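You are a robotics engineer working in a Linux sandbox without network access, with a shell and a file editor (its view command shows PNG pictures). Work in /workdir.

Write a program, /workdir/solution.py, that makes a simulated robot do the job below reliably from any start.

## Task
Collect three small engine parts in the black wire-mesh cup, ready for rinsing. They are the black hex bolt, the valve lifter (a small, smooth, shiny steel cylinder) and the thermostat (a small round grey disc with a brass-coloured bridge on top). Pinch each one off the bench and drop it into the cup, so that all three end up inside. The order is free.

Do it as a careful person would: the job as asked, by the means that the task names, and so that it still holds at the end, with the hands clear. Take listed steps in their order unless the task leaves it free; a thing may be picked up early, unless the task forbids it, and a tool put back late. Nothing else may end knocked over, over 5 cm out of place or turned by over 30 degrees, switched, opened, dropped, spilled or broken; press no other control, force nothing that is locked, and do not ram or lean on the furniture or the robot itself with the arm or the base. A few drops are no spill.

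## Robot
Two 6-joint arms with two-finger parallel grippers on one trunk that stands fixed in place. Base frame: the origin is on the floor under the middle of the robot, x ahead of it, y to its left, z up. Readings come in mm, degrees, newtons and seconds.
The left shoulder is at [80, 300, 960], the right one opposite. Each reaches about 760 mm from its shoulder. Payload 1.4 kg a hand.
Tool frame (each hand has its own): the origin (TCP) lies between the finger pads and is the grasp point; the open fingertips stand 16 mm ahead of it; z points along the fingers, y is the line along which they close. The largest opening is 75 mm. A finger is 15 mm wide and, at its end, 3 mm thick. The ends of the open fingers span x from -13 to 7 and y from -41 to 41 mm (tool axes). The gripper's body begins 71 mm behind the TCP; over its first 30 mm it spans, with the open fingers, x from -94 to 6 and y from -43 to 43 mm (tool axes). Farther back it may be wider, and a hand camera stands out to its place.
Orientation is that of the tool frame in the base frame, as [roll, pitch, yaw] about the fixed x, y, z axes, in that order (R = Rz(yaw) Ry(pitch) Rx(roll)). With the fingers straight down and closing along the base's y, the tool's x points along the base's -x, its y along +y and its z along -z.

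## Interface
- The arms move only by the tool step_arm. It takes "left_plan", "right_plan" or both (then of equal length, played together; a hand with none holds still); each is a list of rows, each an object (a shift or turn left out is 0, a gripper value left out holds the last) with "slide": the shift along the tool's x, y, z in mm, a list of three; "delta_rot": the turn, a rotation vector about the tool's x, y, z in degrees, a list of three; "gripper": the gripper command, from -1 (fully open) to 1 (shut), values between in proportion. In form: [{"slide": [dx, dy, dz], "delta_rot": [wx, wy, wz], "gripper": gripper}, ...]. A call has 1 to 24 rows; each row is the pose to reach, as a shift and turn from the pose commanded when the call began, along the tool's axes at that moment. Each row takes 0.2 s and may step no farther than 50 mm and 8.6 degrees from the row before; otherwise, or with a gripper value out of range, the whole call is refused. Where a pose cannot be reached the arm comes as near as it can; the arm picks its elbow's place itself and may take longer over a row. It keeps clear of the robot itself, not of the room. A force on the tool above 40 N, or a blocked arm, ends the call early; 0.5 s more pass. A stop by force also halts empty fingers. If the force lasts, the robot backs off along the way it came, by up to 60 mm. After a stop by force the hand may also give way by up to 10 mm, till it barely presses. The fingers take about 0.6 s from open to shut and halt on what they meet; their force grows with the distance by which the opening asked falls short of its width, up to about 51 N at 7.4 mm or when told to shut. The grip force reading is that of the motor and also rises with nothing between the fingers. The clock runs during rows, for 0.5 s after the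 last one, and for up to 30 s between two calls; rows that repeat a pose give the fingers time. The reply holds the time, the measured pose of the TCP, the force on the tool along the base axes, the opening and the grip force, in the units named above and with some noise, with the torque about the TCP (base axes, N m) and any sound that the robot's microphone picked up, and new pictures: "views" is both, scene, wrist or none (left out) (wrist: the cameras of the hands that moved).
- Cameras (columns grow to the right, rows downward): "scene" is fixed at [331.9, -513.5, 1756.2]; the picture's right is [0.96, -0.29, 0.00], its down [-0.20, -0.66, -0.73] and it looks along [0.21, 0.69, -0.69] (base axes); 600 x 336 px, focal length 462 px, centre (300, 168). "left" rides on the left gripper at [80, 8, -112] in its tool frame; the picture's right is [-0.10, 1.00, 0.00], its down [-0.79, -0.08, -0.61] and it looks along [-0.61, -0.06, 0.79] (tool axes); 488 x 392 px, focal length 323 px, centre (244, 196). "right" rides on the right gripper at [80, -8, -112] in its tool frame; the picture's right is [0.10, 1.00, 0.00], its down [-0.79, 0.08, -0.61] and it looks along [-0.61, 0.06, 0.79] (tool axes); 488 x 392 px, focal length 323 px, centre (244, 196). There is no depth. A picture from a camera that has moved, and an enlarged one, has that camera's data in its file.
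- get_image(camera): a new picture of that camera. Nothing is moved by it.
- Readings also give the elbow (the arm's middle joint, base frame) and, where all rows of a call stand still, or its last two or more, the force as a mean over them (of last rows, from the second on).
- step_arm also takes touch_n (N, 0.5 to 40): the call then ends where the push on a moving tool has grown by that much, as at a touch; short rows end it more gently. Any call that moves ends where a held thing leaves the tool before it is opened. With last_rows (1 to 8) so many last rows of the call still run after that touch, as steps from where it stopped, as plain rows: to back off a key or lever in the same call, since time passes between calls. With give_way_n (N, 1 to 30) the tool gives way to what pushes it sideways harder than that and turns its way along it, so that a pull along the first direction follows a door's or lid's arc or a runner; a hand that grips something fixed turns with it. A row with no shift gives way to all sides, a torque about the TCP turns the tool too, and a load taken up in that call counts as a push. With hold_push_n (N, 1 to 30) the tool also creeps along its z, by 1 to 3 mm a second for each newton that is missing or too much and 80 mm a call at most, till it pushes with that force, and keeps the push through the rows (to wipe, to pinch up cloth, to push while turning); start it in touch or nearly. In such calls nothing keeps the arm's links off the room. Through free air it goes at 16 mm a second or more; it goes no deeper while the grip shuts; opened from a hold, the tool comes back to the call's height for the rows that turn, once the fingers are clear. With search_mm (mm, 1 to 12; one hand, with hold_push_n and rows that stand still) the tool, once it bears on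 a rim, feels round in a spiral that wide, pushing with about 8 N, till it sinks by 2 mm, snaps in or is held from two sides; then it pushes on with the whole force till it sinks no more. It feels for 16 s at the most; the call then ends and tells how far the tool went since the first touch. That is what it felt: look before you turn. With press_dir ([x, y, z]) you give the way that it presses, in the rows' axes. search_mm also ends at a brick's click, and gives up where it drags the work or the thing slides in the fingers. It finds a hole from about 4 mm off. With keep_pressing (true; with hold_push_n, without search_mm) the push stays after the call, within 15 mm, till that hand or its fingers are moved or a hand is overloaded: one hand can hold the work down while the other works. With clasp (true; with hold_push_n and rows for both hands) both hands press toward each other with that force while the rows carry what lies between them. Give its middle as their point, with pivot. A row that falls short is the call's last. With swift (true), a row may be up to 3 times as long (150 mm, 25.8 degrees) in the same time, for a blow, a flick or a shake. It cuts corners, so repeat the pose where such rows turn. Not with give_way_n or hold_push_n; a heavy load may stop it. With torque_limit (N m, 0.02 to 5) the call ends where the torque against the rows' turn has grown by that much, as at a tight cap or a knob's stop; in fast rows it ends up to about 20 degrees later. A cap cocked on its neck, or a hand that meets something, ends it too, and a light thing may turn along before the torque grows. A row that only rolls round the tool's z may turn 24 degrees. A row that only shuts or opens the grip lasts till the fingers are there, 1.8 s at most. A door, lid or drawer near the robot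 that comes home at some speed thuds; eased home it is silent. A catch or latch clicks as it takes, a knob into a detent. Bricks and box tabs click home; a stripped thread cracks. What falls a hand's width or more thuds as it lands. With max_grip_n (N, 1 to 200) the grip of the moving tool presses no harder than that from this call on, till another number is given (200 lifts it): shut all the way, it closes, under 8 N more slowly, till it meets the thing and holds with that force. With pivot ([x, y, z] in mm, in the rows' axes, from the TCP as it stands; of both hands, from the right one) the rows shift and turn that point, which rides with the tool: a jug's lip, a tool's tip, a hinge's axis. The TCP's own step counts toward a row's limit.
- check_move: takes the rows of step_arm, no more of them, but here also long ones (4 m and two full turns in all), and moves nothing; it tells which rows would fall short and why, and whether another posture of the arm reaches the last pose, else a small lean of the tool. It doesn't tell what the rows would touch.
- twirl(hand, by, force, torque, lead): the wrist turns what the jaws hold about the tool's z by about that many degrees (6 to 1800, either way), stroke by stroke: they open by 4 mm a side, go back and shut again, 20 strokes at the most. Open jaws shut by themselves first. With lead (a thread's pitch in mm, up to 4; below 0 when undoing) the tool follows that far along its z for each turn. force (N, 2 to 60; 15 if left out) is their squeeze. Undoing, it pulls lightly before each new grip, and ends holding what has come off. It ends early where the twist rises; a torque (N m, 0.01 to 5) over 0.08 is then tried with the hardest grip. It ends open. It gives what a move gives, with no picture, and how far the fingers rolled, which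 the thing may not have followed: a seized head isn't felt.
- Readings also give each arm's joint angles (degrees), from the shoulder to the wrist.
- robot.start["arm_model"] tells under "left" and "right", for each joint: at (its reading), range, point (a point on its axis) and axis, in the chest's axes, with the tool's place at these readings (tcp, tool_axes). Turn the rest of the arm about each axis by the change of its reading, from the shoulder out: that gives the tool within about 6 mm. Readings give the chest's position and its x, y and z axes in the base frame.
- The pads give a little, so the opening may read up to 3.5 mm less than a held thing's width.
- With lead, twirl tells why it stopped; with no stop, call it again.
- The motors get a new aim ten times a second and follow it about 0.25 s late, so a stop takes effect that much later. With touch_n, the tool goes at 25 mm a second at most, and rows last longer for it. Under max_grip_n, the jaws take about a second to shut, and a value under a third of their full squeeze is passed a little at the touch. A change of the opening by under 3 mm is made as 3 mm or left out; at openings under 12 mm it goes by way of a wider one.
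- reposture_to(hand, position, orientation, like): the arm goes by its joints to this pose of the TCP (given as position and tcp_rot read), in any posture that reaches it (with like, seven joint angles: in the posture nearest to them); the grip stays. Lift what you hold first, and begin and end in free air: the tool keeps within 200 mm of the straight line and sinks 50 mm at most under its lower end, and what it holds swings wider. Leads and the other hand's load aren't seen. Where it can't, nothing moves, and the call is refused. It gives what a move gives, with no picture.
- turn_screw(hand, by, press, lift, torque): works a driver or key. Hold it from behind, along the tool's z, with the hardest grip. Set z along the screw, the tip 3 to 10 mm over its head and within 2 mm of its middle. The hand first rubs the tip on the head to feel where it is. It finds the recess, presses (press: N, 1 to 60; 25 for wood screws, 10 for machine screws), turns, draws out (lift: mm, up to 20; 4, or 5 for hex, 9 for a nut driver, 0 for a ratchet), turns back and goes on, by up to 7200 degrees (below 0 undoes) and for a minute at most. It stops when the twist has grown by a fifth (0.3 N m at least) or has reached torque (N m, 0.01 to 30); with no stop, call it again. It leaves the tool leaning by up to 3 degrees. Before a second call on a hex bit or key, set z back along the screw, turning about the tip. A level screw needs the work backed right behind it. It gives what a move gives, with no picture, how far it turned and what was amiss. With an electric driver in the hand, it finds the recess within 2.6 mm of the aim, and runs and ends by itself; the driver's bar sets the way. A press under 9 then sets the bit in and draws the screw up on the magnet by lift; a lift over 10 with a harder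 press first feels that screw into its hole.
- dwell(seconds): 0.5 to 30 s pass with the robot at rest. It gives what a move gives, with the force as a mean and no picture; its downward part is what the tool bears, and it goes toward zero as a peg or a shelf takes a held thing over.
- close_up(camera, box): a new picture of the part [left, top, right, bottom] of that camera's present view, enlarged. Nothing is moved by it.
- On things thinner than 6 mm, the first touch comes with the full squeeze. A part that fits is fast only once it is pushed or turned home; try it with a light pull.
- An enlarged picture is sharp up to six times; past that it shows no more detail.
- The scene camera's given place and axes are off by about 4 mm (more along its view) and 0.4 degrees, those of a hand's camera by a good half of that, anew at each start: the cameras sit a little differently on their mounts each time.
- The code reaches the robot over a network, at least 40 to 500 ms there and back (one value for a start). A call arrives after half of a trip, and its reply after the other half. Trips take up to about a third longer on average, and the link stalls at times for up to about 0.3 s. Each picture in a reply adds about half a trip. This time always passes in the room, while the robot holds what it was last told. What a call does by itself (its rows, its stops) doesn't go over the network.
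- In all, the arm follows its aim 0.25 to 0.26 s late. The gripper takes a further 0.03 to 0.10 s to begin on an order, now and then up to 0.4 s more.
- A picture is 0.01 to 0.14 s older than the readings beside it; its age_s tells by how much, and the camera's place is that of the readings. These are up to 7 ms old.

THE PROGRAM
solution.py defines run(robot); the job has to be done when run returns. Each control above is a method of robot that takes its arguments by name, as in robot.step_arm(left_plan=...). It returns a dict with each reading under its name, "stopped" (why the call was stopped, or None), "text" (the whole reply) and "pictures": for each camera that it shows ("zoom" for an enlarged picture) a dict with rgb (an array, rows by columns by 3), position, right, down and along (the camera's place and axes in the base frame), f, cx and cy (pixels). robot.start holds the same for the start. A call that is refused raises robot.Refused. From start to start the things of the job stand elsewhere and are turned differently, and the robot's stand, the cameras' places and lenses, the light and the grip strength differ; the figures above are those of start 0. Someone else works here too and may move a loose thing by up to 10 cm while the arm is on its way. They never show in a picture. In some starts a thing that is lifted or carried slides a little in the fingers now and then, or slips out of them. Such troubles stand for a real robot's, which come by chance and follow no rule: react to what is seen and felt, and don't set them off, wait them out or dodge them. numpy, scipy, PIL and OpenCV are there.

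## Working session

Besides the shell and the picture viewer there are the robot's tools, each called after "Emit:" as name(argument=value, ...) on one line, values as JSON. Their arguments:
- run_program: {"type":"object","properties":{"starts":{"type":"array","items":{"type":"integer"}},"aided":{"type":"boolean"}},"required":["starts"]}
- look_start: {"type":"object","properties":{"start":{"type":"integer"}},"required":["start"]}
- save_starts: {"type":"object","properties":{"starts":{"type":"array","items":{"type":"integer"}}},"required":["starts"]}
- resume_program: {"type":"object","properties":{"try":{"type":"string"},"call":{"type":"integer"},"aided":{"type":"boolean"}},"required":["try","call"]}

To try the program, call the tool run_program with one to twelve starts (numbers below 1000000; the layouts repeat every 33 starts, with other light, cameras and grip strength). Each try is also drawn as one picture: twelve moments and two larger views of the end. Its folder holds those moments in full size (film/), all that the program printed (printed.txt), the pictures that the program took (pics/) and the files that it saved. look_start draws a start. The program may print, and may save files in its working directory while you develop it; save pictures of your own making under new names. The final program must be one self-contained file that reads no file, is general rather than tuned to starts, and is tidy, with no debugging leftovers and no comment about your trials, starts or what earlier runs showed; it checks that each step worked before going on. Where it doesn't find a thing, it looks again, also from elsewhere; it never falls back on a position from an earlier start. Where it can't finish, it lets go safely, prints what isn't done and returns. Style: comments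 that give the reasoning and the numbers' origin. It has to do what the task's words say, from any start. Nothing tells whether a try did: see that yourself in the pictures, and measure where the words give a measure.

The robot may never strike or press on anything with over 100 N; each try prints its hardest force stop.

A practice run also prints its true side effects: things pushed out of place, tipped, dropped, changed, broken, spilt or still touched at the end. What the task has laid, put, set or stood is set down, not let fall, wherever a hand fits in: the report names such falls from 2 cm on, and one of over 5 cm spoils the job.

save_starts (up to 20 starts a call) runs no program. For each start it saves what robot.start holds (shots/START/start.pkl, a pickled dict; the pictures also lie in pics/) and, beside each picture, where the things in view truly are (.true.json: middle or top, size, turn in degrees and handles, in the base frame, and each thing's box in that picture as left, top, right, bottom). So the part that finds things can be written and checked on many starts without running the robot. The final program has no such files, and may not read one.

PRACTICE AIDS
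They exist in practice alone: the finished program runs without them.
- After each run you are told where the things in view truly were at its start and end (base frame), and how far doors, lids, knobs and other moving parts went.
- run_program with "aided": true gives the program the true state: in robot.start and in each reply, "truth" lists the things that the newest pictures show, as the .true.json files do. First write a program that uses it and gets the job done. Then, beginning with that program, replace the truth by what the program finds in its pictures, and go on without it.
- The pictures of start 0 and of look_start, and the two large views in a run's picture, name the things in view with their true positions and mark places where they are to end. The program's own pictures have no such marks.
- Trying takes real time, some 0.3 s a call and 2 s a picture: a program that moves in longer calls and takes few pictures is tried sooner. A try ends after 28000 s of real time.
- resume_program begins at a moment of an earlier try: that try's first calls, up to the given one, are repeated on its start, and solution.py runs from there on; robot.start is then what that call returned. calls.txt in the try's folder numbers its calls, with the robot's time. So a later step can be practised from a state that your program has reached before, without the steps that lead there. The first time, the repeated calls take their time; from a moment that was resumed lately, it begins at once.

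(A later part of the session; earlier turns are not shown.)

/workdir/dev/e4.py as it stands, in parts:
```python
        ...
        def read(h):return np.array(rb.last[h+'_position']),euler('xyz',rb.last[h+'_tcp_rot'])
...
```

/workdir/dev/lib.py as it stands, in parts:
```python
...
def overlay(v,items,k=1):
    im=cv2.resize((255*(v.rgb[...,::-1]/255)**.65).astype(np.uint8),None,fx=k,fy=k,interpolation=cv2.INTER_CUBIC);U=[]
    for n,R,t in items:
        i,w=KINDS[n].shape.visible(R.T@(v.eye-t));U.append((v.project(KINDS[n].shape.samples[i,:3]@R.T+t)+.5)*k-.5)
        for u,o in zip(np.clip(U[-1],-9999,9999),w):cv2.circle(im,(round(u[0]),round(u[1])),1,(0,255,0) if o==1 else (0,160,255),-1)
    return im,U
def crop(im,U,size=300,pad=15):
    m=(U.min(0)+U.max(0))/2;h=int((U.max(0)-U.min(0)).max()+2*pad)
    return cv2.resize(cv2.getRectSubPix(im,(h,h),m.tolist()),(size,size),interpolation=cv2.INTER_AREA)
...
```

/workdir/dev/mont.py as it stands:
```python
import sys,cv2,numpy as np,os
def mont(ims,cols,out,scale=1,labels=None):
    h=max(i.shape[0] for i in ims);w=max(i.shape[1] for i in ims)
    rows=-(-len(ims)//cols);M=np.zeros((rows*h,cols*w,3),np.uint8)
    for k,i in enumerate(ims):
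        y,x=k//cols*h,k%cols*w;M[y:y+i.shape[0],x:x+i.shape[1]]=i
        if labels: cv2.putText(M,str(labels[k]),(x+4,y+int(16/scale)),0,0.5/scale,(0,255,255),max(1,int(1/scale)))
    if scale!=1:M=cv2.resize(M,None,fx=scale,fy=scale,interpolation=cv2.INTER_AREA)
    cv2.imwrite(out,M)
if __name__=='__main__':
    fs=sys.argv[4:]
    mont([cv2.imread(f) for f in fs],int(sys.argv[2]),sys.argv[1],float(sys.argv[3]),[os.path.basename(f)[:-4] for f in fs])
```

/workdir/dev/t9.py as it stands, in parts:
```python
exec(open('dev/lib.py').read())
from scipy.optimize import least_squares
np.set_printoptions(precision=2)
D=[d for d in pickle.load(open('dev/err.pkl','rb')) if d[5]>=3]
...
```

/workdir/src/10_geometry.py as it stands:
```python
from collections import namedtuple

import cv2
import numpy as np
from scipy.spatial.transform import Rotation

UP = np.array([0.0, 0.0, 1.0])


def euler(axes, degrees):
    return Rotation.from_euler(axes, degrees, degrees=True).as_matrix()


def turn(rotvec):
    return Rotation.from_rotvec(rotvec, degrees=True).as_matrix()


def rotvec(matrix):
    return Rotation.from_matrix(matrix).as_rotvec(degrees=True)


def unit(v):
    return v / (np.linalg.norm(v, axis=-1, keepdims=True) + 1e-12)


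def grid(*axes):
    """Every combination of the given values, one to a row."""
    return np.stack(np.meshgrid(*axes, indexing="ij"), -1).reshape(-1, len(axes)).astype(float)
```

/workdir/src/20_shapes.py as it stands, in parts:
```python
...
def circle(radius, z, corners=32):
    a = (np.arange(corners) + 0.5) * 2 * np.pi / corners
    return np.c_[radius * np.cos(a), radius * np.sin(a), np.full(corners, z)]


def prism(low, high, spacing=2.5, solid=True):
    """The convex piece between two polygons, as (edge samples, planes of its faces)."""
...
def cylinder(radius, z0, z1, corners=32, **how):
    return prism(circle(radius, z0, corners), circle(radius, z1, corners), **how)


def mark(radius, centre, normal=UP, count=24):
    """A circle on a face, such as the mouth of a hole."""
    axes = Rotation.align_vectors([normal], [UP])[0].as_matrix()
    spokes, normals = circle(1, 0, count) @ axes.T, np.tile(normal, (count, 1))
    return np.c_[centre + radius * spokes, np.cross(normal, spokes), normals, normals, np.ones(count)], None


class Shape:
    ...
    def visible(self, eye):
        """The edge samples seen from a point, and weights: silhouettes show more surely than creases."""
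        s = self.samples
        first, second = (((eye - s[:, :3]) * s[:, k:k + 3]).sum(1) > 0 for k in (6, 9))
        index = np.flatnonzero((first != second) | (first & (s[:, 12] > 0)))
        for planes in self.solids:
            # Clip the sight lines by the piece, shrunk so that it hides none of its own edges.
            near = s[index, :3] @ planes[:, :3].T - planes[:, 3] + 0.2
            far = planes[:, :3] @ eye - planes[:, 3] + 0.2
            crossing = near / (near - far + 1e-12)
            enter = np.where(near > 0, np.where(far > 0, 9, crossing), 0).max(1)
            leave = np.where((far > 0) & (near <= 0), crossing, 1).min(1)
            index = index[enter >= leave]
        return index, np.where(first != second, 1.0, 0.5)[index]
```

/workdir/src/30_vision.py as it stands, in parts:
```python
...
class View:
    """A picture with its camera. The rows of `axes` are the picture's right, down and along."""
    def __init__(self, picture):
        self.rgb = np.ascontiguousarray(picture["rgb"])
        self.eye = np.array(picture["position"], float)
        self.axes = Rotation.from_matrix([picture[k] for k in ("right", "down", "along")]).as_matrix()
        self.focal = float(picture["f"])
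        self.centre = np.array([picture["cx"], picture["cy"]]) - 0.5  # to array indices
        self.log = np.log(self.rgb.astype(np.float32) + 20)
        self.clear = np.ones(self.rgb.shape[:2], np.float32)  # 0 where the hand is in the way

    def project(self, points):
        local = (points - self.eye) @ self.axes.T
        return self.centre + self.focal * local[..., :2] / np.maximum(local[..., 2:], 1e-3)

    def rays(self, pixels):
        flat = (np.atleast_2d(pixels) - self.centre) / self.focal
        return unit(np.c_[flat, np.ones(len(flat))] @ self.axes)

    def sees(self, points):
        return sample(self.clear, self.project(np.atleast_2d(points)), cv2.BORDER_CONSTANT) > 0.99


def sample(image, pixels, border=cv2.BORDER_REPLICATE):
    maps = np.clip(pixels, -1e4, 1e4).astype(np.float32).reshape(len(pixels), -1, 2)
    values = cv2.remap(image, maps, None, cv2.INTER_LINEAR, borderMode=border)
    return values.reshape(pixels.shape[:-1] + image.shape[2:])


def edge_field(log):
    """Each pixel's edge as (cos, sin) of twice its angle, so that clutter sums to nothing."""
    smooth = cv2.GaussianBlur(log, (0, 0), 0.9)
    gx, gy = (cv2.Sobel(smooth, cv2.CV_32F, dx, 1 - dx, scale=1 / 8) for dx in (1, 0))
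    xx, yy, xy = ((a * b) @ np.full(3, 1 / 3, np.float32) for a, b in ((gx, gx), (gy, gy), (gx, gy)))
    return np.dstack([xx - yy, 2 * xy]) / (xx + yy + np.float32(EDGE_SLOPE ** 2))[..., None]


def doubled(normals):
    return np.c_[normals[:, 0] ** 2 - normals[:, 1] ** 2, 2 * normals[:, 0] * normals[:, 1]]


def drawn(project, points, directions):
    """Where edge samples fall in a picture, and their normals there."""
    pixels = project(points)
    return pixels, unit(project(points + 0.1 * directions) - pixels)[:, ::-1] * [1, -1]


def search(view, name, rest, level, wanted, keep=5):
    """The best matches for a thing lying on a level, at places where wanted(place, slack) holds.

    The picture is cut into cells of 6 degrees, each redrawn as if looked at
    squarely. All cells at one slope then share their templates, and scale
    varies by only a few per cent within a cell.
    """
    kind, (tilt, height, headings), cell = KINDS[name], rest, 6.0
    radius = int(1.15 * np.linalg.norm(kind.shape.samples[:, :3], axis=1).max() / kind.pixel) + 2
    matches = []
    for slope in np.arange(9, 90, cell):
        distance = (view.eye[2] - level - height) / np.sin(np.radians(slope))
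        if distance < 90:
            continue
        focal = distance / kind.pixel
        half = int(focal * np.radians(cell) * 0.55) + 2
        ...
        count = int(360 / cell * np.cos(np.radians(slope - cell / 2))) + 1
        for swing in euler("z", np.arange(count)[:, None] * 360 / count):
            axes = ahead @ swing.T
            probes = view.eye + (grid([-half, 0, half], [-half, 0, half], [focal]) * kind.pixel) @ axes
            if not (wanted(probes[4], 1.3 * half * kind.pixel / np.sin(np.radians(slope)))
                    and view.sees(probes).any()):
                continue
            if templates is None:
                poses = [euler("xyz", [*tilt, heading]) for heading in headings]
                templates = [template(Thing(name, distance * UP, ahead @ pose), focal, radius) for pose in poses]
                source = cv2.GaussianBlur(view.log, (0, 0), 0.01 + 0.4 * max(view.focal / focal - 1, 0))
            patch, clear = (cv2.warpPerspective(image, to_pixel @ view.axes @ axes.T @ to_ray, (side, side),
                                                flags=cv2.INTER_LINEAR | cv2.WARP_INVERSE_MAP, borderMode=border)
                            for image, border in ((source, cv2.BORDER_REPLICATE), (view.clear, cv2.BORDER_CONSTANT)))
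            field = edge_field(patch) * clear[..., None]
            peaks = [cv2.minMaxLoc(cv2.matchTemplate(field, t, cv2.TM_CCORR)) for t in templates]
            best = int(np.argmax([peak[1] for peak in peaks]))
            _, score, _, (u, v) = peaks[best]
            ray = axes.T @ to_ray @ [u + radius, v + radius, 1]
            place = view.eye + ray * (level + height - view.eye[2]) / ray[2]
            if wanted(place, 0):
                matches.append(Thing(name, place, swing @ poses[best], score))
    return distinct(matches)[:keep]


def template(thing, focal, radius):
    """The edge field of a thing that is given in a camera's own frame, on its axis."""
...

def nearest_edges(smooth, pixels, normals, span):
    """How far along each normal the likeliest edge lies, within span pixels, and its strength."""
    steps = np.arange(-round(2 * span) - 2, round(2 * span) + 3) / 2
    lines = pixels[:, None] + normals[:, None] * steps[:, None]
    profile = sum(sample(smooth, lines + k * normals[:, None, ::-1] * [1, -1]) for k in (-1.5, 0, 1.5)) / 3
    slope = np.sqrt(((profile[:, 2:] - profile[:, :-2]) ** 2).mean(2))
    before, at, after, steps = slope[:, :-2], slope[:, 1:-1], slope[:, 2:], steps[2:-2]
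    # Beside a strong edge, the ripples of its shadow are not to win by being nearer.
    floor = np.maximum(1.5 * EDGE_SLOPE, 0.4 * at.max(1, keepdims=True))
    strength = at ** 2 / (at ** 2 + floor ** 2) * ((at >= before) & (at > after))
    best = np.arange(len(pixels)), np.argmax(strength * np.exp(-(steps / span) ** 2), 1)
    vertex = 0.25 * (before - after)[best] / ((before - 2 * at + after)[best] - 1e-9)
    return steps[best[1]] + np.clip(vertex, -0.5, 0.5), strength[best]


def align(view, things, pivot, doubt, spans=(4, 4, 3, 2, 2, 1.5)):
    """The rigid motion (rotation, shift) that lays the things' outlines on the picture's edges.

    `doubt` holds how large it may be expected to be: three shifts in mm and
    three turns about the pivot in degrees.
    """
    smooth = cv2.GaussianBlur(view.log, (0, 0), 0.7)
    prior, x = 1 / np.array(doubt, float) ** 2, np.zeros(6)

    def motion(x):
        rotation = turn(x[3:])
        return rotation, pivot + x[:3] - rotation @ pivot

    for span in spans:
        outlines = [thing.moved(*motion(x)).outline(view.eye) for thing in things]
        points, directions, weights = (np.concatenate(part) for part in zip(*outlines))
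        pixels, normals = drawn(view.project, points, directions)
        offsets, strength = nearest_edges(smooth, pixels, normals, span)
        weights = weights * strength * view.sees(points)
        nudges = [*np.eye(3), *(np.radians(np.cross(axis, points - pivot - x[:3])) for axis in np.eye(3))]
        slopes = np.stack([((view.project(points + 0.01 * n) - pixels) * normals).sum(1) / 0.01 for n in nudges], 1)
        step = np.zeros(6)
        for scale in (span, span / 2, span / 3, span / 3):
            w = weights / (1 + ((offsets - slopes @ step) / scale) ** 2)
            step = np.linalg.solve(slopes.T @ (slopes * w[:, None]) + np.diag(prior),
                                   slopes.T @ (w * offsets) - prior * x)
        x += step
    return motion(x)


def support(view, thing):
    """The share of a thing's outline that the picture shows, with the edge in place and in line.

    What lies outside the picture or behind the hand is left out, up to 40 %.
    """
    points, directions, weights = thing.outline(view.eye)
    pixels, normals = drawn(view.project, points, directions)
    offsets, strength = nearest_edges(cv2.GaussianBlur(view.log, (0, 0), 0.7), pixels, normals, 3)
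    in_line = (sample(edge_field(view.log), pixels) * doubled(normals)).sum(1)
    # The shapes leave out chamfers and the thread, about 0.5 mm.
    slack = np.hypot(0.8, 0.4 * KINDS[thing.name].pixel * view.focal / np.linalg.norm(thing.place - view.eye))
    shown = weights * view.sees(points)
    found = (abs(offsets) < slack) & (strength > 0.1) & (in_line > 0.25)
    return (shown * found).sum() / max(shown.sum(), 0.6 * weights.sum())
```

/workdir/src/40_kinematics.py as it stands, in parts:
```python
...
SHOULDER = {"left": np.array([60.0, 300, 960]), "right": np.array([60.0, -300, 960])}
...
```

View /workdir/dev/a.png

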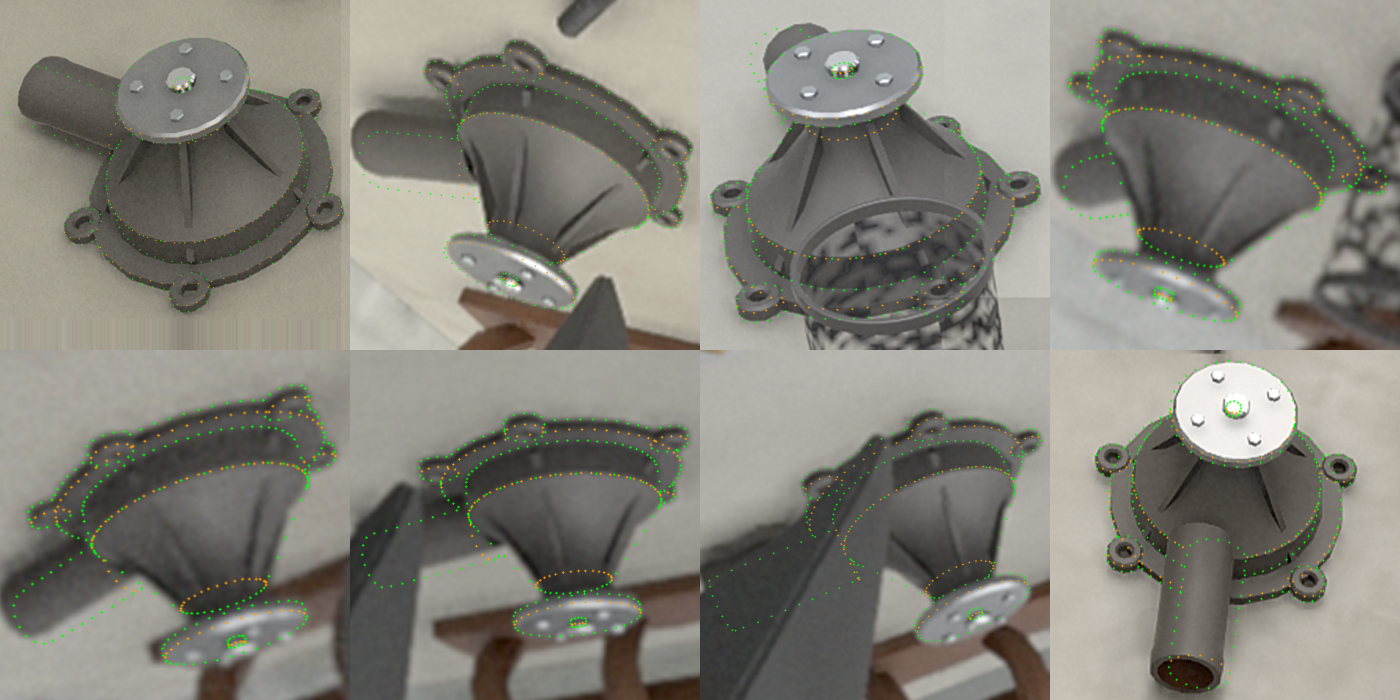

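```bash
cd /workdir && cat > src/25_kinds.py <<'E'
def thermostat_shape():
    """A disc on a stub, under a bridge of two 5 x 3 mm bars that rise 14.4 mm over 20.4 mm."""
    section = np.array([[-0.8, -2.5, -1.2], [-0.8, 2.5, -1.2], [0.8, 2.5, 1.2], [0.8, -2.5, 1.2]])
    bars = [prism((section + [20.4, 0, 1.8]) * [side, 1, 1], section * [0, 1, 1.47] + 16.2 * UP) for side in (-1, 1)]
    return Shape(cylinder(13, -18.5, -1), cylinder(26.2, -1.5, 1.5), *bars)


def gear_shape():
    tooth = np.array([[39.0, -4.4, -12], [44, -2, -12], [44, 2, -12], [39, 4.4, -12]])
    feet = tooth @ euler("z", np.arange(0, 360, 20)[:, None])
    teeth = np.vstack([prism(foot, foot + 14 * UP, spacing=5)[0] for foot in feet])
    return Shape((teeth[np.hypot(teeth[:, 0], teeth[:, 1]) > 40], cylinder(39, -12, 2)[1]),
                 cylinder(21.5, 1.9, 11, spacing=4), mark(14, 12 * UP))


def pump_shape():
    spout = [circle(17.5, x, 16) @ euler("y", 90).T - 21 * UP for x in (55, 132)]
    return Shape(cylinder(70, -45, -39, spacing=7), cylinder(56, -39, -20, spacing=10),
                 prism(circle(56, -20), circle(22, 23), spacing=8), cylinder(36, 41, 45.7, spacing=4),
                 prism(*spout, spacing=4))


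def head_shape():
    """One end of the cylinder head: x runs out of its end face, -y out of its chambers."""
    foot = np.array([[60.0, -55, -95], [60, 55, -95], [-420, 55, -95], [-420, -55, -95]])
    samples, planes = prism(foot, foot + 190 * UP, spacing=8)
    return Shape((samples[samples[:, 0] > -70], planes), mark(14, [60, 0, -33], [1, 0, 0], 12),
                 mark(21, [-15, 0, 97]), mark(44, [-15, -55, 0], [0, -1, 0], 70))


# A rest is one way to lie: the tilt of the thing's axis, the height of its
# origin over the bench, and the spins about that axis and the headings to try.
# They are spaced so that none leaves the outline more than about 2 mm out.
Rest = namedtuple("Rest", "tilt height spins headings", defaults=([0], [0]))
# The usual rest comes first. `pixel` is the mm to a pixel at which the thing is
# sought. `blocks` is the room it takes up, where that is not just its bounding
# box: (offset along its heading, half length, half width, rounding, top over its
# origin). All sizes are measured on the things, in mm.
Kind = namedtuple("Kind", "shape rests pixel blocks", defaults=[None])
ALL_ROUND = range(0, 360, 10)
KINDS = {
    "cup": Kind(Shape(cylinder(40.4, -49, -41, 48, solid=False, spacing=5),
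                      cylinder(40.7, 42, 48.7, 48, solid=False, spacing=5)),
                [Rest(0, 49)], 1.5, [(0, 0, 0, 41, 49)]),
    "head": Kind(head_shape(), [Rest(0, 95, [0], range(0, 360, 8))], 3.5, [(-180, 240, 55, 0, 97)]),
    "pump": Kind(pump_shape(), [Rest(0, 45, [0], range(0, 360, 6))], 2.5,
                 [(0, 0, 0, 84, -39), (0, 0, 0, 56, -5), (0, 0, 0, 44, 49), (90, 45, 19, 0, -2)]),
    "gear": Kind(gear_shape(), [Rest(0, 12, range(0, 20, 3))], 1.2, [(0, 0, 0, 44, 2), (0, 0, 0, 22, 12)]),
    "lifter": Kind(Shape(cylinder(10.5, -24, -4.5), cylinder(9.3, -4.5, 6.5), cylinder(10.5, 6.5, 24),
                         mark(7.8, 24 * UP)),
                   [Rest(0, 24), Rest(90, 10.5, [0], ALL_ROUND), Rest(180, 24)], 0.9),
    "bolt": Kind(Shape(cylinder(10.6, -34, -26.4, 6), cylinder(5.7, -27, 34, 16)),
                 [Rest(93.5, 7.5, [0], ALL_ROUND), Rest(0, 34, [0, 20, 40])], 1.5),
    "thermostat": Kind(thermostat_shape(),
                       [Rest(0, 18.5, range(0, 180, 15)), Rest(52, 21.6, [0, 45, 90, 135], ALL_ROUND),
                        Rest(146, 15.9, [90], ALL_ROUND)], 1.3),
}
PARTS = ("lifter", "bolt", "thermostat")


class Thing:
    """A thing of one of the kinds at a pose, with the height of its origin over the bench."""

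    def __init__(self, name, place, axes, height, score=0.0):
        self.name, self.place, self.axes, self.height, self.score = name, place, axes, height, score
        self.kind = KINDS[name]

    def moved(self, rotation, shift):
        return Thing(self.name, rotation @ self.place + shift, rotation @ self.axes, self.height, self.score)

    def outline(self, eye):
        """Points, directions and weights of the edges seen from a point."""
        index, weights = self.kind.shape.visible((eye - self.place) @ self.axes)
        s = self.kind.shape.samples[index]
        return s[:, :3] @ self.axes.T + self.place, s[:, 3:6] @ self.axes.T, weights

    def points(self):
        """Points on its surface, about 6 mm apart."""
        local = self.kind.shape.samples[:, :3]
        return local[np.unique(np.rint(local / 6), axis=0, return_index=True)[1]] @ self.axes.T + self.place

    def blocks(self):
        if self.kind.blocks:
            heading = self.axes[:2, 0]
            return [(*(self.place[:2] + offset * heading), bearing(heading), *foot, self.place[2] + top)
                    for offset, *foot, top in self.kind.blocks]
        points = self.points()
        centre, size, yaw = cv2.minAreaRect(points[:, :2].astype(np.float32))
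        rounding = min(size) / 3
        return [(*centre, yaw, *(np.array(size) / 2 - rounding), rounding, points[:, 2].max())]


E
python3 - <<'E'
import re
p='/workdir/src/10_geometry.py';s=open(p).read()
s=s.replace('''def grid(''','''def bearing(v):
    return np.degrees(np.arctan2(v[..., 1], v[..., 0]))


def grid(''').replace("from scipy.spatial","from scipy.optimize import least_squares\nfrom scipy.spatial");open(p,'w').write(s)
p='/workdir/src/30_vision.py';s=open(p).read()
s=s.replace("kind, (tilt, height, headings), cell = KINDS[name], rest, 6.0","kind, height, cell = KINDS[name], rest.height, 6.0\n    poses = euler(\"zyz\", grid(rest.spins, [rest.tilt], rest.headings))")
s=s.replace('''                poses = [euler("xyz", [*tilt, heading]) for heading in headings]
''','').replace("templates = [template(Thing(name, distance * UP, ahead @ pose), focal, radius) for pose in poses]","templates = [template(Thing(name, distance * UP, ahead @ p, height), focal, radius) for p in poses]")
s=s.replace("swing @ poses[best], score)","swing @ poses[best], height, score)").replace("KINDS[thing.name].pixel","thing.kind.pixel")
s=s.replace('''def nearest_edges(''','''def track(view, thing, reach):
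    """The thing, swung about the camera by up to `reach` mm to where its outline matches best."""
    distance = np.linalg.norm(thing.place - view.eye)
    shrink = min(1.0, distance / view.focal / thing.kind.pixel)
    log, clear = (cv2.resize(image, None, fx=shrink, fy=shrink, interpolation=cv2.INTER_AREA)
                  for image in (view.log, view.clear))
    points, directions, weights = thing.outline(view.eye)
    pixels, normals = drawn(view.project, points, directions)
    span = int(reach * shrink * view.focal / distance) + 1
    shifts = grid(*[range(-span, span + 1)] * 2)
    field = sample(edge_field(log) * clear[..., None], (pixels + 0.5) * shrink - 0.5 + shifts[:, None],
                   cv2.BORDER_CONSTANT)
    scores = field.reshape(len(shifts), -1) @ (doubled(normals) * weights[:, None]).ravel()
    origin = view.project(thing.place)
    rotation = turn(np.degrees(np.cross(*view.rays([origin, origin + shifts[scores.argmax()] / shrink]))))
    return thing.moved(rotation, view.eye - rotation @ view.eye)


def nearest_edges(''')
a=s.index('def align(');b=s.index('def support(')
s=s[:a]+'''def align(view, thing, tilt):
    """The thing with its outline laid on the picture's edges, and scored by its support.

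    A match from search or track is out by about 15 mm in depth and 10 degrees
    in heading and spin, and by `tilt` degrees from the upright.
    """
    smooth = cv2.GaussianBlur(view.log, (0, 0), 0.7)
    axis = thing.axes[:, 2]
    doubt = np.diag([15.0, 15, 15, tilt, tilt, 10]) ** 2
    doubt[3:, 3:] += 10 ** 2 * np.outer(axis, axis)
    prior, x = np.linalg.inv(doubt), np.zeros(6)
    widest = 3 * max(1, thing.kind.pixel * view.focal / np.linalg.norm(thing.place - view.eye))
    for span in np.geomspace(widest, max(1.5, widest / 4), 8):
        points, directions, weights = thing.outline(view.eye)
        pixels, normals = drawn(view.project, points, directions)
        offsets, strength = nearest_edges(smooth, pixels, normals, span)
        weights = weights * strength * view.sees(points)
        nudges = [*np.eye(3), *(np.radians(np.cross(a, points - thing.place)) for a in np.eye(3))]
        slopes = np.stack([((view.project(points + 0.01 * n) - pixels) * normals).sum(1) / 0.01 for n in nudges], 1)
        step = np.zeros(6)
        for scale in (span, span / 2, span / 3, span / 3):
            w = weights / (1 + ((offsets - slopes @ step) / scale) ** 2)
            step = np.linalg.solve(slopes.T @ (slopes * w[:, None]) + prior, slopes.T @ (w * offsets) - prior @ x)
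        x += step
        thing = Thing(thing.name, thing.place + step[:3], turn(step[3:]) @ thing.axes, thing.height)
    thing.score = support(view, thing)
    return thing


'''+s[b:]
open(p,'w').write(s)
E
cat >> dev/lib.py <<'E'
def true_thing(n,R,t):return Thing(n,t,R,KINDS[n].rests[0].height)
def load_views():
    for s,c,pic,cl,P in pickle.load(open('/workdir/dev/views.pkl','rb')):
        v=View(pic);v.clear=cl.astype(np.float32)
        yield s,c,v,{n:true_thing(n,R@euler('z',{'pump':10,'gear':3}.get(n,0)),t+(R@[1.9,2.1,0] if n=='pump' else 0)) for n,R,t in P}
E
cat > dev/t12.py <<'E'
exec(open('dev/lib.py').read())
rng=np.random.default_rng(0);O={n:[] for n in KINDS};t0=time.time()
for s,c,v,T in load_views():
    for n,t in T.items():
        if not v.sees(t.points()).mean()>.8:continue
        d=np.linalg.norm(t.place-v.eye);e=unit(t.place-v.eye);big=c!='scene'
        R=turn(rng.normal(0,2 if big else .3,3));g=t.moved(R,v.eye-R@v.eye+rng.normal(0,6,3))
        m=align(v,track(v,g,20+.1*d*big),3 if big else .7);er=m.place-t.place
        O[n].append((big,d,np.linalg.norm(er-e*(er@e)),100*(er@e)/d,m.score))
print(time.time()-t0)
np.set_printoptions(precision=2)
for n,o in O.items():
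    o=np.array(o)
    for b in(0,1):
        a=o[o[:,0]==b];g=a[:,2]<5;print(n.ljust(11),b,g.sum(),len(a),'lat',np.median(a[g,2]).round(1),'range%',np.percentile(a[g,3],[10,50,90]),'sup',np.percentile(a[g,4],[0,10,50]),'bad',np.sort(a[~g,4])[::-1][:4])
E
python3 dev/t12.py
```

```text
31.197656393051147
cup         0 8 8 lat 0.4 range% [0.07 1.15 2.29] sup [0.62 0.68 0.81] bad []
cup         1 83 84 lat 0.6 range% [0.61 1.63 2.49] sup [0.5  0.69 0.81] bad [0.57]
head        0 5 5 lat 0.3 range% [-0.45 -0.27 -0.18] sup [0.82 0.84 0.92] bad []
head        1 23 23 lat 0.3 range% [-0.31 -0.01  0.26] sup [0.76 0.83 0.88] bad []
pump        0 6 6 lat 0.5 range% [-0.23  0.13  0.2 ] sup [0.62 0.63 0.7 ] bad []
pump        1 44 45 lat 1.0 range% [-0.83  0.11  0.75] sup [0.46 0.55 0.62] bad [0.41]
gear        0 6 6 lat 0.5 range% [-2.13 -1.7  -1.41] sup [0.66 0.67 0.72] bad []
gear        1 43 43 lat 0.8 range% [-2.12 -1.54 -0.97] sup [0.37 0.51 0.67] bad []
lifter      0 8 8 lat 0.3 range% [-0.29  0.2   0.48] sup [0.44 0.51 0.63] bad []
lifter      1 86 87 lat 0.3 range% [-0.39  0.64  2.02] sup [0.44 0.55 0.66] bad [0.21]
bolt        0 8 8 lat 0.4 range% [0.78 1.01 1.63] sup [0.85 0.86 0.87] bad []
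bolt        1 104 104 lat 0.5 range% [1.45 3.08 5.51] sup [0.49 0.76 0.86] bad []
thermostat  0 8 8 lat 0.3 range% [-0.79  0.06  1.24] sup [0.73 0.75 0.81] bad []
thermostat  1 68 69 lat 0.3 range% [-0.95  0.48  1.92] sup [0.59 0.65 0.71] bad [0.28]
```

```bash
cd /workdir && python3 - <<'E'
p='/workdir/src/30_vision.py';s=open(p).read()
s=s.replace('''        self.log = np.log(self.rgb.astype(np.float32) + 20)
''','''        lifted = self.rgb.astype(np.float32) + 20  # keeps the grain of black parts from counting
        self.log, self.smooth = np.log(lifted), cv2.GaussianBlur(lifted, (0, 0), 0.7)
''')
s=s.replace("def nearest_edges(smooth,","def nearest_edges(view,").replace("sample(smooth, lines","sample(view.smooth, lines")
s=s.replace('''(-1.5, 0, 1.5)) / 3
''','''(-1.5, 0, 1.5))
    profile /= profile.mean(1, keepdims=True)  # a logarithm would draw blurred edges to their dark side
''')
s=s.replace("    smooth = cv2.GaussianBlur(view.log, (0, 0), 0.7)\n","").replace("nearest_edges(smooth,","nearest_edges(view,").replace("nearest_edges(cv2.GaussianBlur(view.log, (0, 0), 0.7),","nearest_edges(view,")
open(p,'w').write(s)
E
python3 dev/t12.py
cat > dev/t11.py <<'E'
exec(open('dev/lib.py').read())
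np.set_printoptions(precision=2)
V=list(load_views())
def fit(name,make,x,spans):
    x=np.array(x,float);P=[]
    for s,c,v,T in V:
        if name in T and v.sees(T[name].points()).mean()>.9:
            t=T[name];m=align(v,track(v,t,4),.1);d=np.linalg.norm(t.place-v.eye)
            if m.score>.55 and d/v.focal<1.3:P.append((v,m.axes,v.eye+unit(m.place-v.eye)*d))
    for span in spans:
        S=make(x);dS=[(make(x+.001*e).samples[:,:3]-S.samples[:,:3])/.001 for e in np.eye(len(x))];H=np.eye(len(x));g=0
        for v,R,t in P:
            i,w=S.visible((v.eye-t)@R);p=S.samples[i,:3]@R.T+t;u,n=drawn(v.project,p,S.samples[i,3:6]@R.T);k=v.focal/np.linalg.norm(t-v.eye)
            o,st=nearest_edges(v,u,n,max(1.5,span*k));J=np.stack([((v.project(p+.01*d)-u)*n).sum(1)/.01 for d in [d[i]@R.T for d in dS]+list(v.axes[:2])],1)
            w=w*st*v.sees(p)/(1+o*o);A=J.T@(J*w[:,None]);b=J.T@(w*o);K=A[:-2,-2:]@np.linalg.inv(A[-2:,-2:]+np.eye(2));H=H+A[:-2,:-2]-K@A[-2:,:-2];g=g+b[:-2]-K@b[-2:]
        x+=np.linalg.solve(H,g)
    print(name,len(P),x)
fit('cup',lambda x:Shape(cylinder(x[0],-49,x[1],48,solid=False,spacing=9),cylinder(x[2],x[3],x[4],48,solid=False,spacing=9)),[40.4,-41,40.7,42,48.7],[2]*4)
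fit('bolt',lambda x:Shape(cylinder(x[0],-34,x[1],6,spacing=2.6),cylinder(x[2],-27,x[3],16,spacing=6)),[10.6,-26.4,5.7,34],[2]*4)
fit('lifter',lambda x:Shape(cylinder(x[0],-24,x[1],spacing=5),cylinder(x[2],x[1],x[3],spacing=5),cylinder(x[0],x[3],x[4],spacing=4.4),mark(x[5],x[4]*UP)),[10.5,-4.5,9.3,6.5,24,7.8],[2]*4)
E
python3 dev/t11.py; python3 - <<'E'
import json,glob,collections
S=collections.defaultdict(list)
for f in glob.glob('/workdir/shots/*/pics/*scene.true.json'):
    d=json.load(open(f))
    for o in (d if isinstance(d,list) else next(v for v in d.values() if isinstance(v,list))):S[o['name']].append(o['size'])
import numpy as np
for k,v in S.items():print(k,len(v),np.min(v,0),np.max(v,0))
E
```

```text
26.910331964492798
cup         0 8 8 lat 0.5 range% [0.1  0.85 2.05] sup [0.62 0.68 0.81] bad []
cup         1 83 84 lat 0.5 range% [0.01 1.19 1.86] sup [0.43 0.71 0.81] bad [0.62]
head        0 5 5 lat 0.3 range% [-0.44 -0.28 -0.19] sup [0.78 0.81 0.92] bad []
head        1 23 23 lat 0.3 range% [-0.33 -0.09  0.18] sup [0.73 0.84 0.89] bad []
pump        0 6 6 lat 0.6 range% [-0.23  0.09  0.19] sup [0.6  0.61 0.67] bad []
pump        1 44 45 lat 0.9 range% [-1.63 -0.02  0.55] sup [0.48 0.54 0.6 ] bad [0.45]
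gear        0 6 6 lat 0.5 range% [-2.16 -1.76 -1.53] sup [0.67 0.69 0.72] bad []
gear        1 43 43 lat 0.8 range% [-2.22 -1.72 -1.17] sup [0.41 0.52 0.68] bad []
lifter      0 8 8 lat 0.3 range% [-0.3   0.17  0.8 ] sup [0.45 0.52 0.63] bad []
lifter      1 86 87 lat 0.3 range% [-0.48  0.45  1.75] sup [0.47 0.55 0.66] bad [0.27]
bolt        0 8 8 lat 0.4 range% [0.61 0.96 1.5 ] sup [0.85 0.86 0.88] bad []
bolt        1 104 104 lat 0.5 range% [0.79 2.12 3.86] sup [0.49 0.78 0.86] bad []
thermostat  0 8 8 lat 0.4 range% [-0.69  0.2   1.21] sup [0.72 0.72 0.81] bad []
thermostat  1 68 69 lat 0.4 range% [-1.28 -0.04  0.98] sup [0.59 0.65 0.71] bad [0.36]
cup 16 [ 40.28 -40.72  40.66  41.75  47.48]
bolt 59 [ 10.43 -27.21   5.48  33.32]
lifter 43 [10.44 -4.59 10.21  6.34 23.93  7.61]
hex bolt 36 [69. 22. 20.] [69. 22. 20.]
pen pot 36 [80. 80. 98.] [80. 80. 98.]
gummed valve lifter 36 [21. 21. 48.] [21. 21. 48.]
thermostat 36 [52. 52. 21.] [52. 52. 21.]
timing gear 34 [87. 87. 24.] [87. 87. 24.]
rocker arm 24 [75. 22. 21.] [75. 22. 21.]
ball bearing 24 [62. 59. 17.] [62. 59. 17.]
twin-cam head 29 [480. 130. 190.] [480. 130. 190.]
oil filter 11 [ 75.  75. 100.] [ 75.  75. 100.]
water pump 25 [214. 157.  93.] [214. 157.  93.]
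```

```bash
cd /workdir && sed -i 's/cylinder(40.7, 42, 48.7, 48/cylinder(40.6, 41.8, 47.7, 48/; s/cylinder(40.4, -49, -41, 48/cylinder(40.3, -49, -41, 48/; s/cylinder(10.6, -34, -26.4, 6), cylinder(5.7, -27, 34, 16)/cylinder(10.5, -33.8, -26.8, 6), cylinder(5.5, -27, 33.6, 16)/; s/cylinder(9.3, -4.5, 6.5)/cylinder(9.6, -4.5, 6.5)/; s/mark(7.8, 24/mark(7.6, 24/; s/\[\[39.0, -4.4, -12\], \[44, -2, -12\], \[44, 2, -12\], \[39, 4.4, -12\]\]/[[39.5, -4.4, -12], [44.5, -2, -12], [44.5, 2, -12], [39.5, 4.4, -12]]/; s/cylinder(21.5, 1.9, 11/cylinder(22, 1.9, 11/' src/25_kinds.py
cat > dev/t13.py <<'E'
exec(open('dev/lib.py').read())
cv2.setNumThreads(1)
def reach(p,s):return p[0]>200-s and min(np.hypot(*(p-S)[:2]) for S in SHOULDER.values())<860+s
out=[]
for i,(s,c,v,T) in enumerate(load_views()):
    if (c=='scene')!=(sys.argv[1]=='s') or (c!='scene' and i%5):continue
    lv=T['cup'].place[2]-49
    for n in KINDS:
        t0=time.time();C=search(v,n,KINDS[n].rests[0],900 if c=='scene' else lv,reach,5);dt=time.time()-t0
        L=[]
        for x in C:
            m=align(v,x,.7);L.append((n in T and np.linalg.norm(m.place-T[n].place)<25,x.score,m.score,m.place,m.axes,x.place))
        out.append((i,s,c,n,n in T and v.sees(T[n].points()).mean()>.7,dt,L))
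pickle.dump(out,open('dev/search_%s.pkl'%sys.argv[1],'wb'))
E
cat > dev/t14.py <<'E'
exec(open('dev/lib.py').read())
for k in 'sh':
    O=pickle.load(open('dev/search_%s.pkl'%k,'rb'))
    for n in KINDS:
        o=[x for x in O if x[3]==n];T=sorted((c[1:3] for x in o for c in [c for c in x[6] if c[0]][:1]),key=sum);F=sorted((c[1:3] for x in o for c in x[6] if not c[0]),key=sum)[::-1]
        f=lambda L:' '.join('%.2f/%.2f'%c for c in L[:4])
        print(k,n.ljust(10),'%.1fs'%np.mean([x[5] for x in o]),'miss',sum(x[4] and not any(c[0] for c in x[6]) for x in o),len(T),'T',f(T),' F',f(F))
E
export OMP_NUM_THREADS=1 OPENBLAS_NUM_THREADS=1; time (python3 dev/t13.py s & python3 dev/t13.py h; wait); python3 dev/t14.py
```

```text
s cup        0.5s miss 0 8 T 0.63/0.62 0.69/0.74 0.70/0.80 0.77/0.74  F 0.60/0.44 0.42/0.54 0.57/0.39 0.42/0.51
s head       6.0s miss 0 6 T 0.79/0.78 0.73/0.86 0.68/0.96 0.77/0.92  F 0.82/0.97 0.71/0.97 0.70/0.70 0.67/0.68
s pump       12.2s miss 0 8 T 0.33/0.69 0.45/0.63 0.56/0.59 0.55/0.61  F 0.37/0.44 0.35/0.43 0.35/0.42 0.40/0.36
s gear       1.9s miss 0 7 T 0.31/0.28 0.48/0.69 0.47/0.69 0.49/0.68  F 0.30/0.31 0.29/0.31 0.30/0.30 0.28/0.32
s lifter     0.6s miss 0 8 T 0.42/0.58 0.48/0.61 0.55/0.66 0.65/0.65  F 0.51/0.46 0.47/0.42 0.38/0.49 0.38/0.49
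s bolt       5.8s miss 0 8 T 0.63/0.85 0.64/0.88 0.65/0.88 0.66/0.87  F 0.66/0.66 0.64/0.59 0.58/0.61 0.64/0.52
s thermostat 2.4s miss 0 8 T 0.65/0.75 0.68/0.74 0.69/0.74 0.70/0.82  F 0.71/0.59 0.70/0.58 0.71/0.57 0.66/0.57Traceback (most recent call last):
  File "/workdir/dev/t13.py", line 12, in <module>
    m=align(v,x,.7);L.append((n in T and np.linalg.norm(m.place-T[n].place)<25,x.score,m.score,m.place,m.axes,x.place))
  File "/workdir/src/30_vision.py", line 171, in align
    offsets, strength = nearest_edges(view, pixels, normals, span)
                        ~~~~~~~~~~~~~^^^^^^^^^^^^^^^^^^^^^^^^^^^^^
  File "/workdir/src/30_vision.py", line 145, in nearest_edges
    profile = sum(sample(view.smooth, lines + k * normals[:, None, ::-1] * [1, -1]) for k in (-1.5, 0, 1.5))
  File "/workdir/src/30_vision.py", line 145, in <genexpr>
    profile = sum(sample(view.smooth, lines + k * normals[:, None, ::-1] * [1, -1]) for k in (-1.5, 0, 1.5))
                  ~~~~~~^^^^^^^^^^^^^^^^^^^^^^^^^^^^^^^^^^^^^^^^^^^^^^^^^^^^^^^^^^^
  File "/workdir/src/30_vision.py", line 35, in sample
    maps = np.clip(pixels, -1e4, 1e4).astype(np.float32).reshape(len(pixels), -1, 2)
ValueError: cannot reshape array of size 0 into shape (0,newaxis,2)

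real	4m15.028s
user	5m17.709s
sys	0m5.663s
Traceback (most recent call last):
  File "/workdir/dev/t14.py", line 3, in <module>
    O=pickle.load(open('dev/search_%s.pkl'%k,'rb'))
                  ~~~~^^^^^^^^^^^^^^^^^^^^^^^^^^^^
FileNotFoundError: [Errno 2] No such file or directory: 'dev/search_h.pkl'
```

```bash
cd /workdir && sed -i 's/index = index\[enter >= leave\]/index = index[(enter >= leave) | (far < 0).all()]/' src/20_shapes.py && sed -i "s/and i%5)/and i%7)/" dev/t13.py && export OMP_NUM_THREADS=1 OPENBLAS_NUM_THREADS=1; time python3 dev/t13.py h; python3 dev/t14.py | tail -7
cat > dev/t15.py <<'E'
exec(open('dev/lib.py').read())
V=list(load_views());ims=[];lab=[]
for n in('cup','head','lifter','bolt','thermostat'):
  for k in 'sh':
    O=pickle.load(open('dev/search_%s.pkl'%k,'rb'))
    F=sorted(((c[2],c,x[0]) for x in O if x[3]==n for c in x[6] if not c[0]),key=lambda a:-a[0])[:5]
    for _,c,i in F:
        im,U=overlay(V[i][2],[(n,c[4],c[3])],4);ims.append(crop(im,U[0],150));lab.append('%.2f/%.2f'%c[1:3])
mont(ims,10,'dev/a.png',1,lab)
E
python3 dev/t15.py
```

```text
s cup        0.5s miss 0 8 T 0.63/0.62 0.69/0.74 0.70/0.80 0.77/0.74  F 0.60/0.44 0.42/0.54 0.57/0.39 0.42/0.51
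s head       6.0s miss 0 6 T 0.79/0.78 0.73/0.86 0.68/0.96 0.77/0.92  F 0.82/0.97 0.71/0.97 0.70/0.70 0.67/0.68
s pump       12.2s miss 0 8 T 0.33/0.69 0.45/0.63 0.56/0.59 0.55/0.61  F 0.37/0.44 0.35/0.43 0.35/0.42 0.40/0.36
s gear       1.9s miss 0 7 T 0.31/0.28 0.48/0.69 0.47/0.69 0.49/0.68  F 0.30/0.31 0.29/0.31 0.30/0.30 0.28/0.32
s lifter     0.6s miss 0 8 T 0.42/0.58 0.48/0.61 0.55/0.66 0.65/0.65  F 0.51/0.46 0.47/0.42 0.38/0.49 0.38/0.49
s bolt       5.8s miss 0 8 T 0.63/0.85 0.64/0.88 0.65/0.88 0.66/0.87  F 0.66/0.66 0.64/0.59 0.58/0.61 0.64/0.52
s thermostat 2.4s miss 0 8 T 0.65/0.75 0.68/0.74 0.69/0.74 0.70/0.82  F 0.71/0.59 0.70/0.58 0.71/0.57 0.66/0.57Traceback (most recent call last):
  File "/workdir/dev/t13.py", line 12, in <module>
    m=align(v,x,.7);L.append((n in T and np.linalg.norm(m.place-T[n].place)<25,x.score,m.score,m.place,m.axes,x.place))
  File "/workdir/src/30_vision.py", line 171, in align
    offsets, strength = nearest_edges(view, pixels, normals, span)
                        ~~~~~~~~~~~~~^^^^^^^^^^^^^^^^^^^^^^^^^^^^^
  File "/workdir/src/30_vision.py", line 145, in nearest_edges
    profile = sum(sample(view.smooth, lines + k * normals[:, None, ::-1] * [1, -1]) for k in (-1.5, 0, 1.5))
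  File "/workdir/src/30_vision.py", line 145, in <genexpr>
    profile = sum(sample(view.smooth, lines + k * normals[:, None, ::-1] * [1, -1]) for k in (-1.5, 0, 1.5))
                  ~~~~~~^^^^^^^^^^^^^^^^^^^^^^^^^^^^^^^^^^^^^^^^^^^^^^^^^^^^^^^^^^^
  File "/workdir/src/30_vision.py", line 35, in sample
    maps = np.clip(pixels, -1e4, 1e4).astype(np.float32).reshape(len(pixels), -1, 2)
ValueError: cannot reshape array of size 0 into shape (0,newaxis,2)

real	1m23.023s
user	1m21.191s
sys	0m0.253s
Traceback (most recent call last):
  File "/workdir/dev/t14.py", line 3, in <module>
    O=pickle.load(open('dev/search_%s.pkl'%k,'rb'))
                  ~~~~^^^^^^^^^^^^^^^^^^^^^^^^^^^^
FileNotFoundError: [Errno 2] No such file or directory: 'dev/search_h.pkl'
Traceback (most recent call last):
  File "/workdir/dev/t15.py", line 5, in <module>
    O=pickle.load(open('dev/search_%s.pkl'%k,'rb'))
                  ~~~~^^^^^^^^^^^^^^^^^^^^^^^^^^^^
FileNotFoundError: [Errno 2] No such file or directory: 'dev/search_h.pkl'
```

View /workdir/dev/a.png

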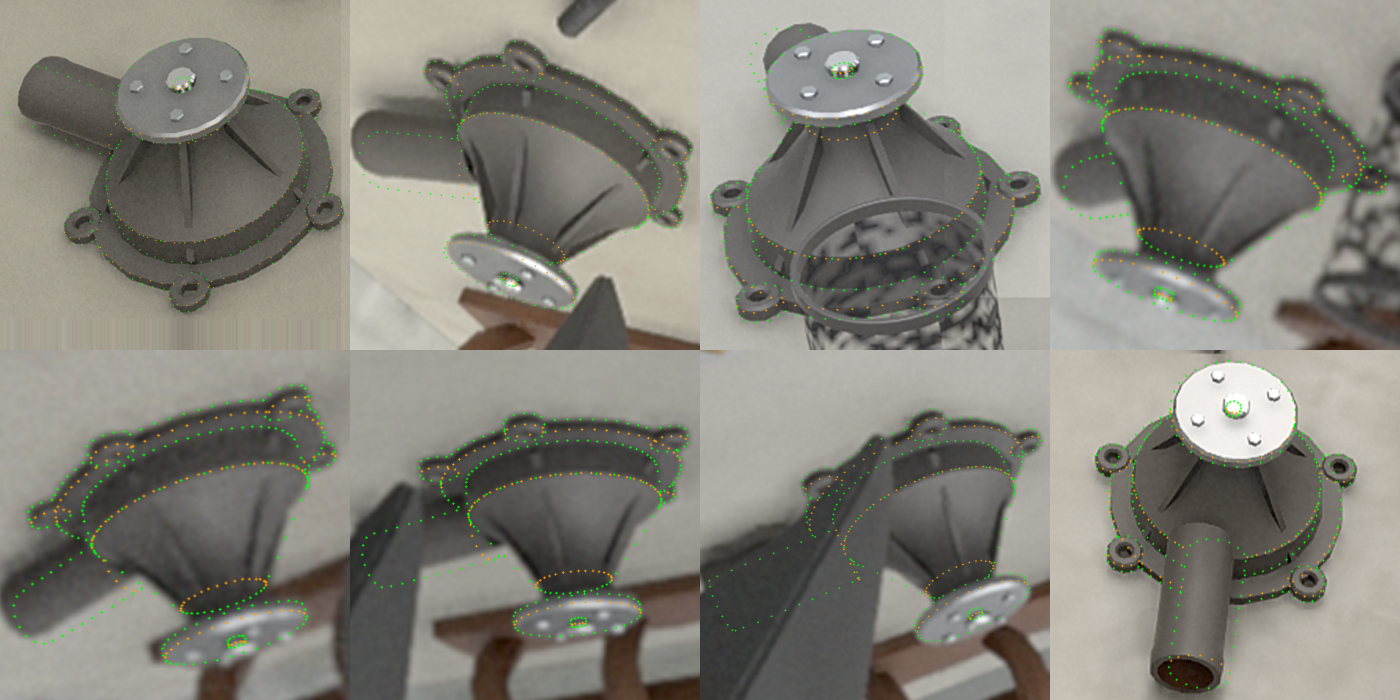

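```bash
cd /workdir && python3 - <<'E'
p='/workdir/src/20_shapes.py';s=open(p).read()
s=s.replace("index = index[(enter >= leave) | (far < 0).all()]","index = index[enter >= leave]");open(p,'w').write(s)
p='/workdir/src/30_vision.py';s=open(p).read()
s=s.replace('''    maps = np.clip(pixels''','''    if not pixels.size:
        return np.zeros(pixels.shape[:-1] + image.shape[2:])
    maps = np.clip(pixels''').replace("0.6 * weights.sum())","0.6 * weights.sum(), 20)");open(p,'w').write(s)
E
sed -i "s/and i%7)/and i%12!=(0 if sys.argv[1]=='h' else 5))/" dev/t13.py; export OMP_NUM_THREADS=1 OPENBLAS_NUM_THREADS=1; time (python3 dev/t13.py h & python3 dev/t13.py g; wait); python3 -c "
import pickle;pickle.dump(sum((pickle.load(open('dev/search_%s.pkl'%k,'rb')) for k in 'hg'),[]),open('dev/search_x.pkl','wb'))" && mv dev/search_x.pkl dev/search_h.pkl; python3 dev/t14.py | tail -7;python3 dev/t15.py
```

```text
h cup        0.3s miss 1 17 T 0.17/0.36 0.38/0.45 0.53/0.53 0.45/0.70  F 0.51/0.58 0.48/0.58 0.53/0.41 0.44/0.48
h head       4.5s miss 3 3 T 0.36/0.60 0.65/0.57 0.78/0.87  F 0.93/0.84 0.83/0.83 0.85/0.74 0.76/0.78
h pump       10.1s miss 2 9 T 0.34/0.36 0.40/0.32 0.40/0.41 0.38/0.59  F 0.42/0.52 0.36/0.49 0.54/0.31 0.41/0.43
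h gear       1.2s miss 1 9 T 0.22/0.42 0.39/0.35 0.40/0.58 0.33/0.65  F 0.31/0.33 0.34/0.29 0.31/0.31 0.26/0.35
h lifter     0.3s miss 0 16 T 0.28/0.61 0.45/0.48 0.47/0.49 0.53/0.56  F 0.40/0.50 0.39/0.48 0.35/0.52 0.34/0.51
h bolt       3.5s miss 0 17 T 0.65/0.50 0.66/0.60 0.69/0.68 0.68/0.78  F 0.65/0.80 0.64/0.78 0.71/0.69 0.65/0.72
h thermostat 1.3s miss 0 13 T 0.49/0.43 0.38/0.61 0.56/0.59 0.46/0.75  F 0.58/0.41 0.54/0.45 0.47/0.48 0.50/0.45
real	3m32.069s
user	6m25.134s
sys	0m0.785s
```

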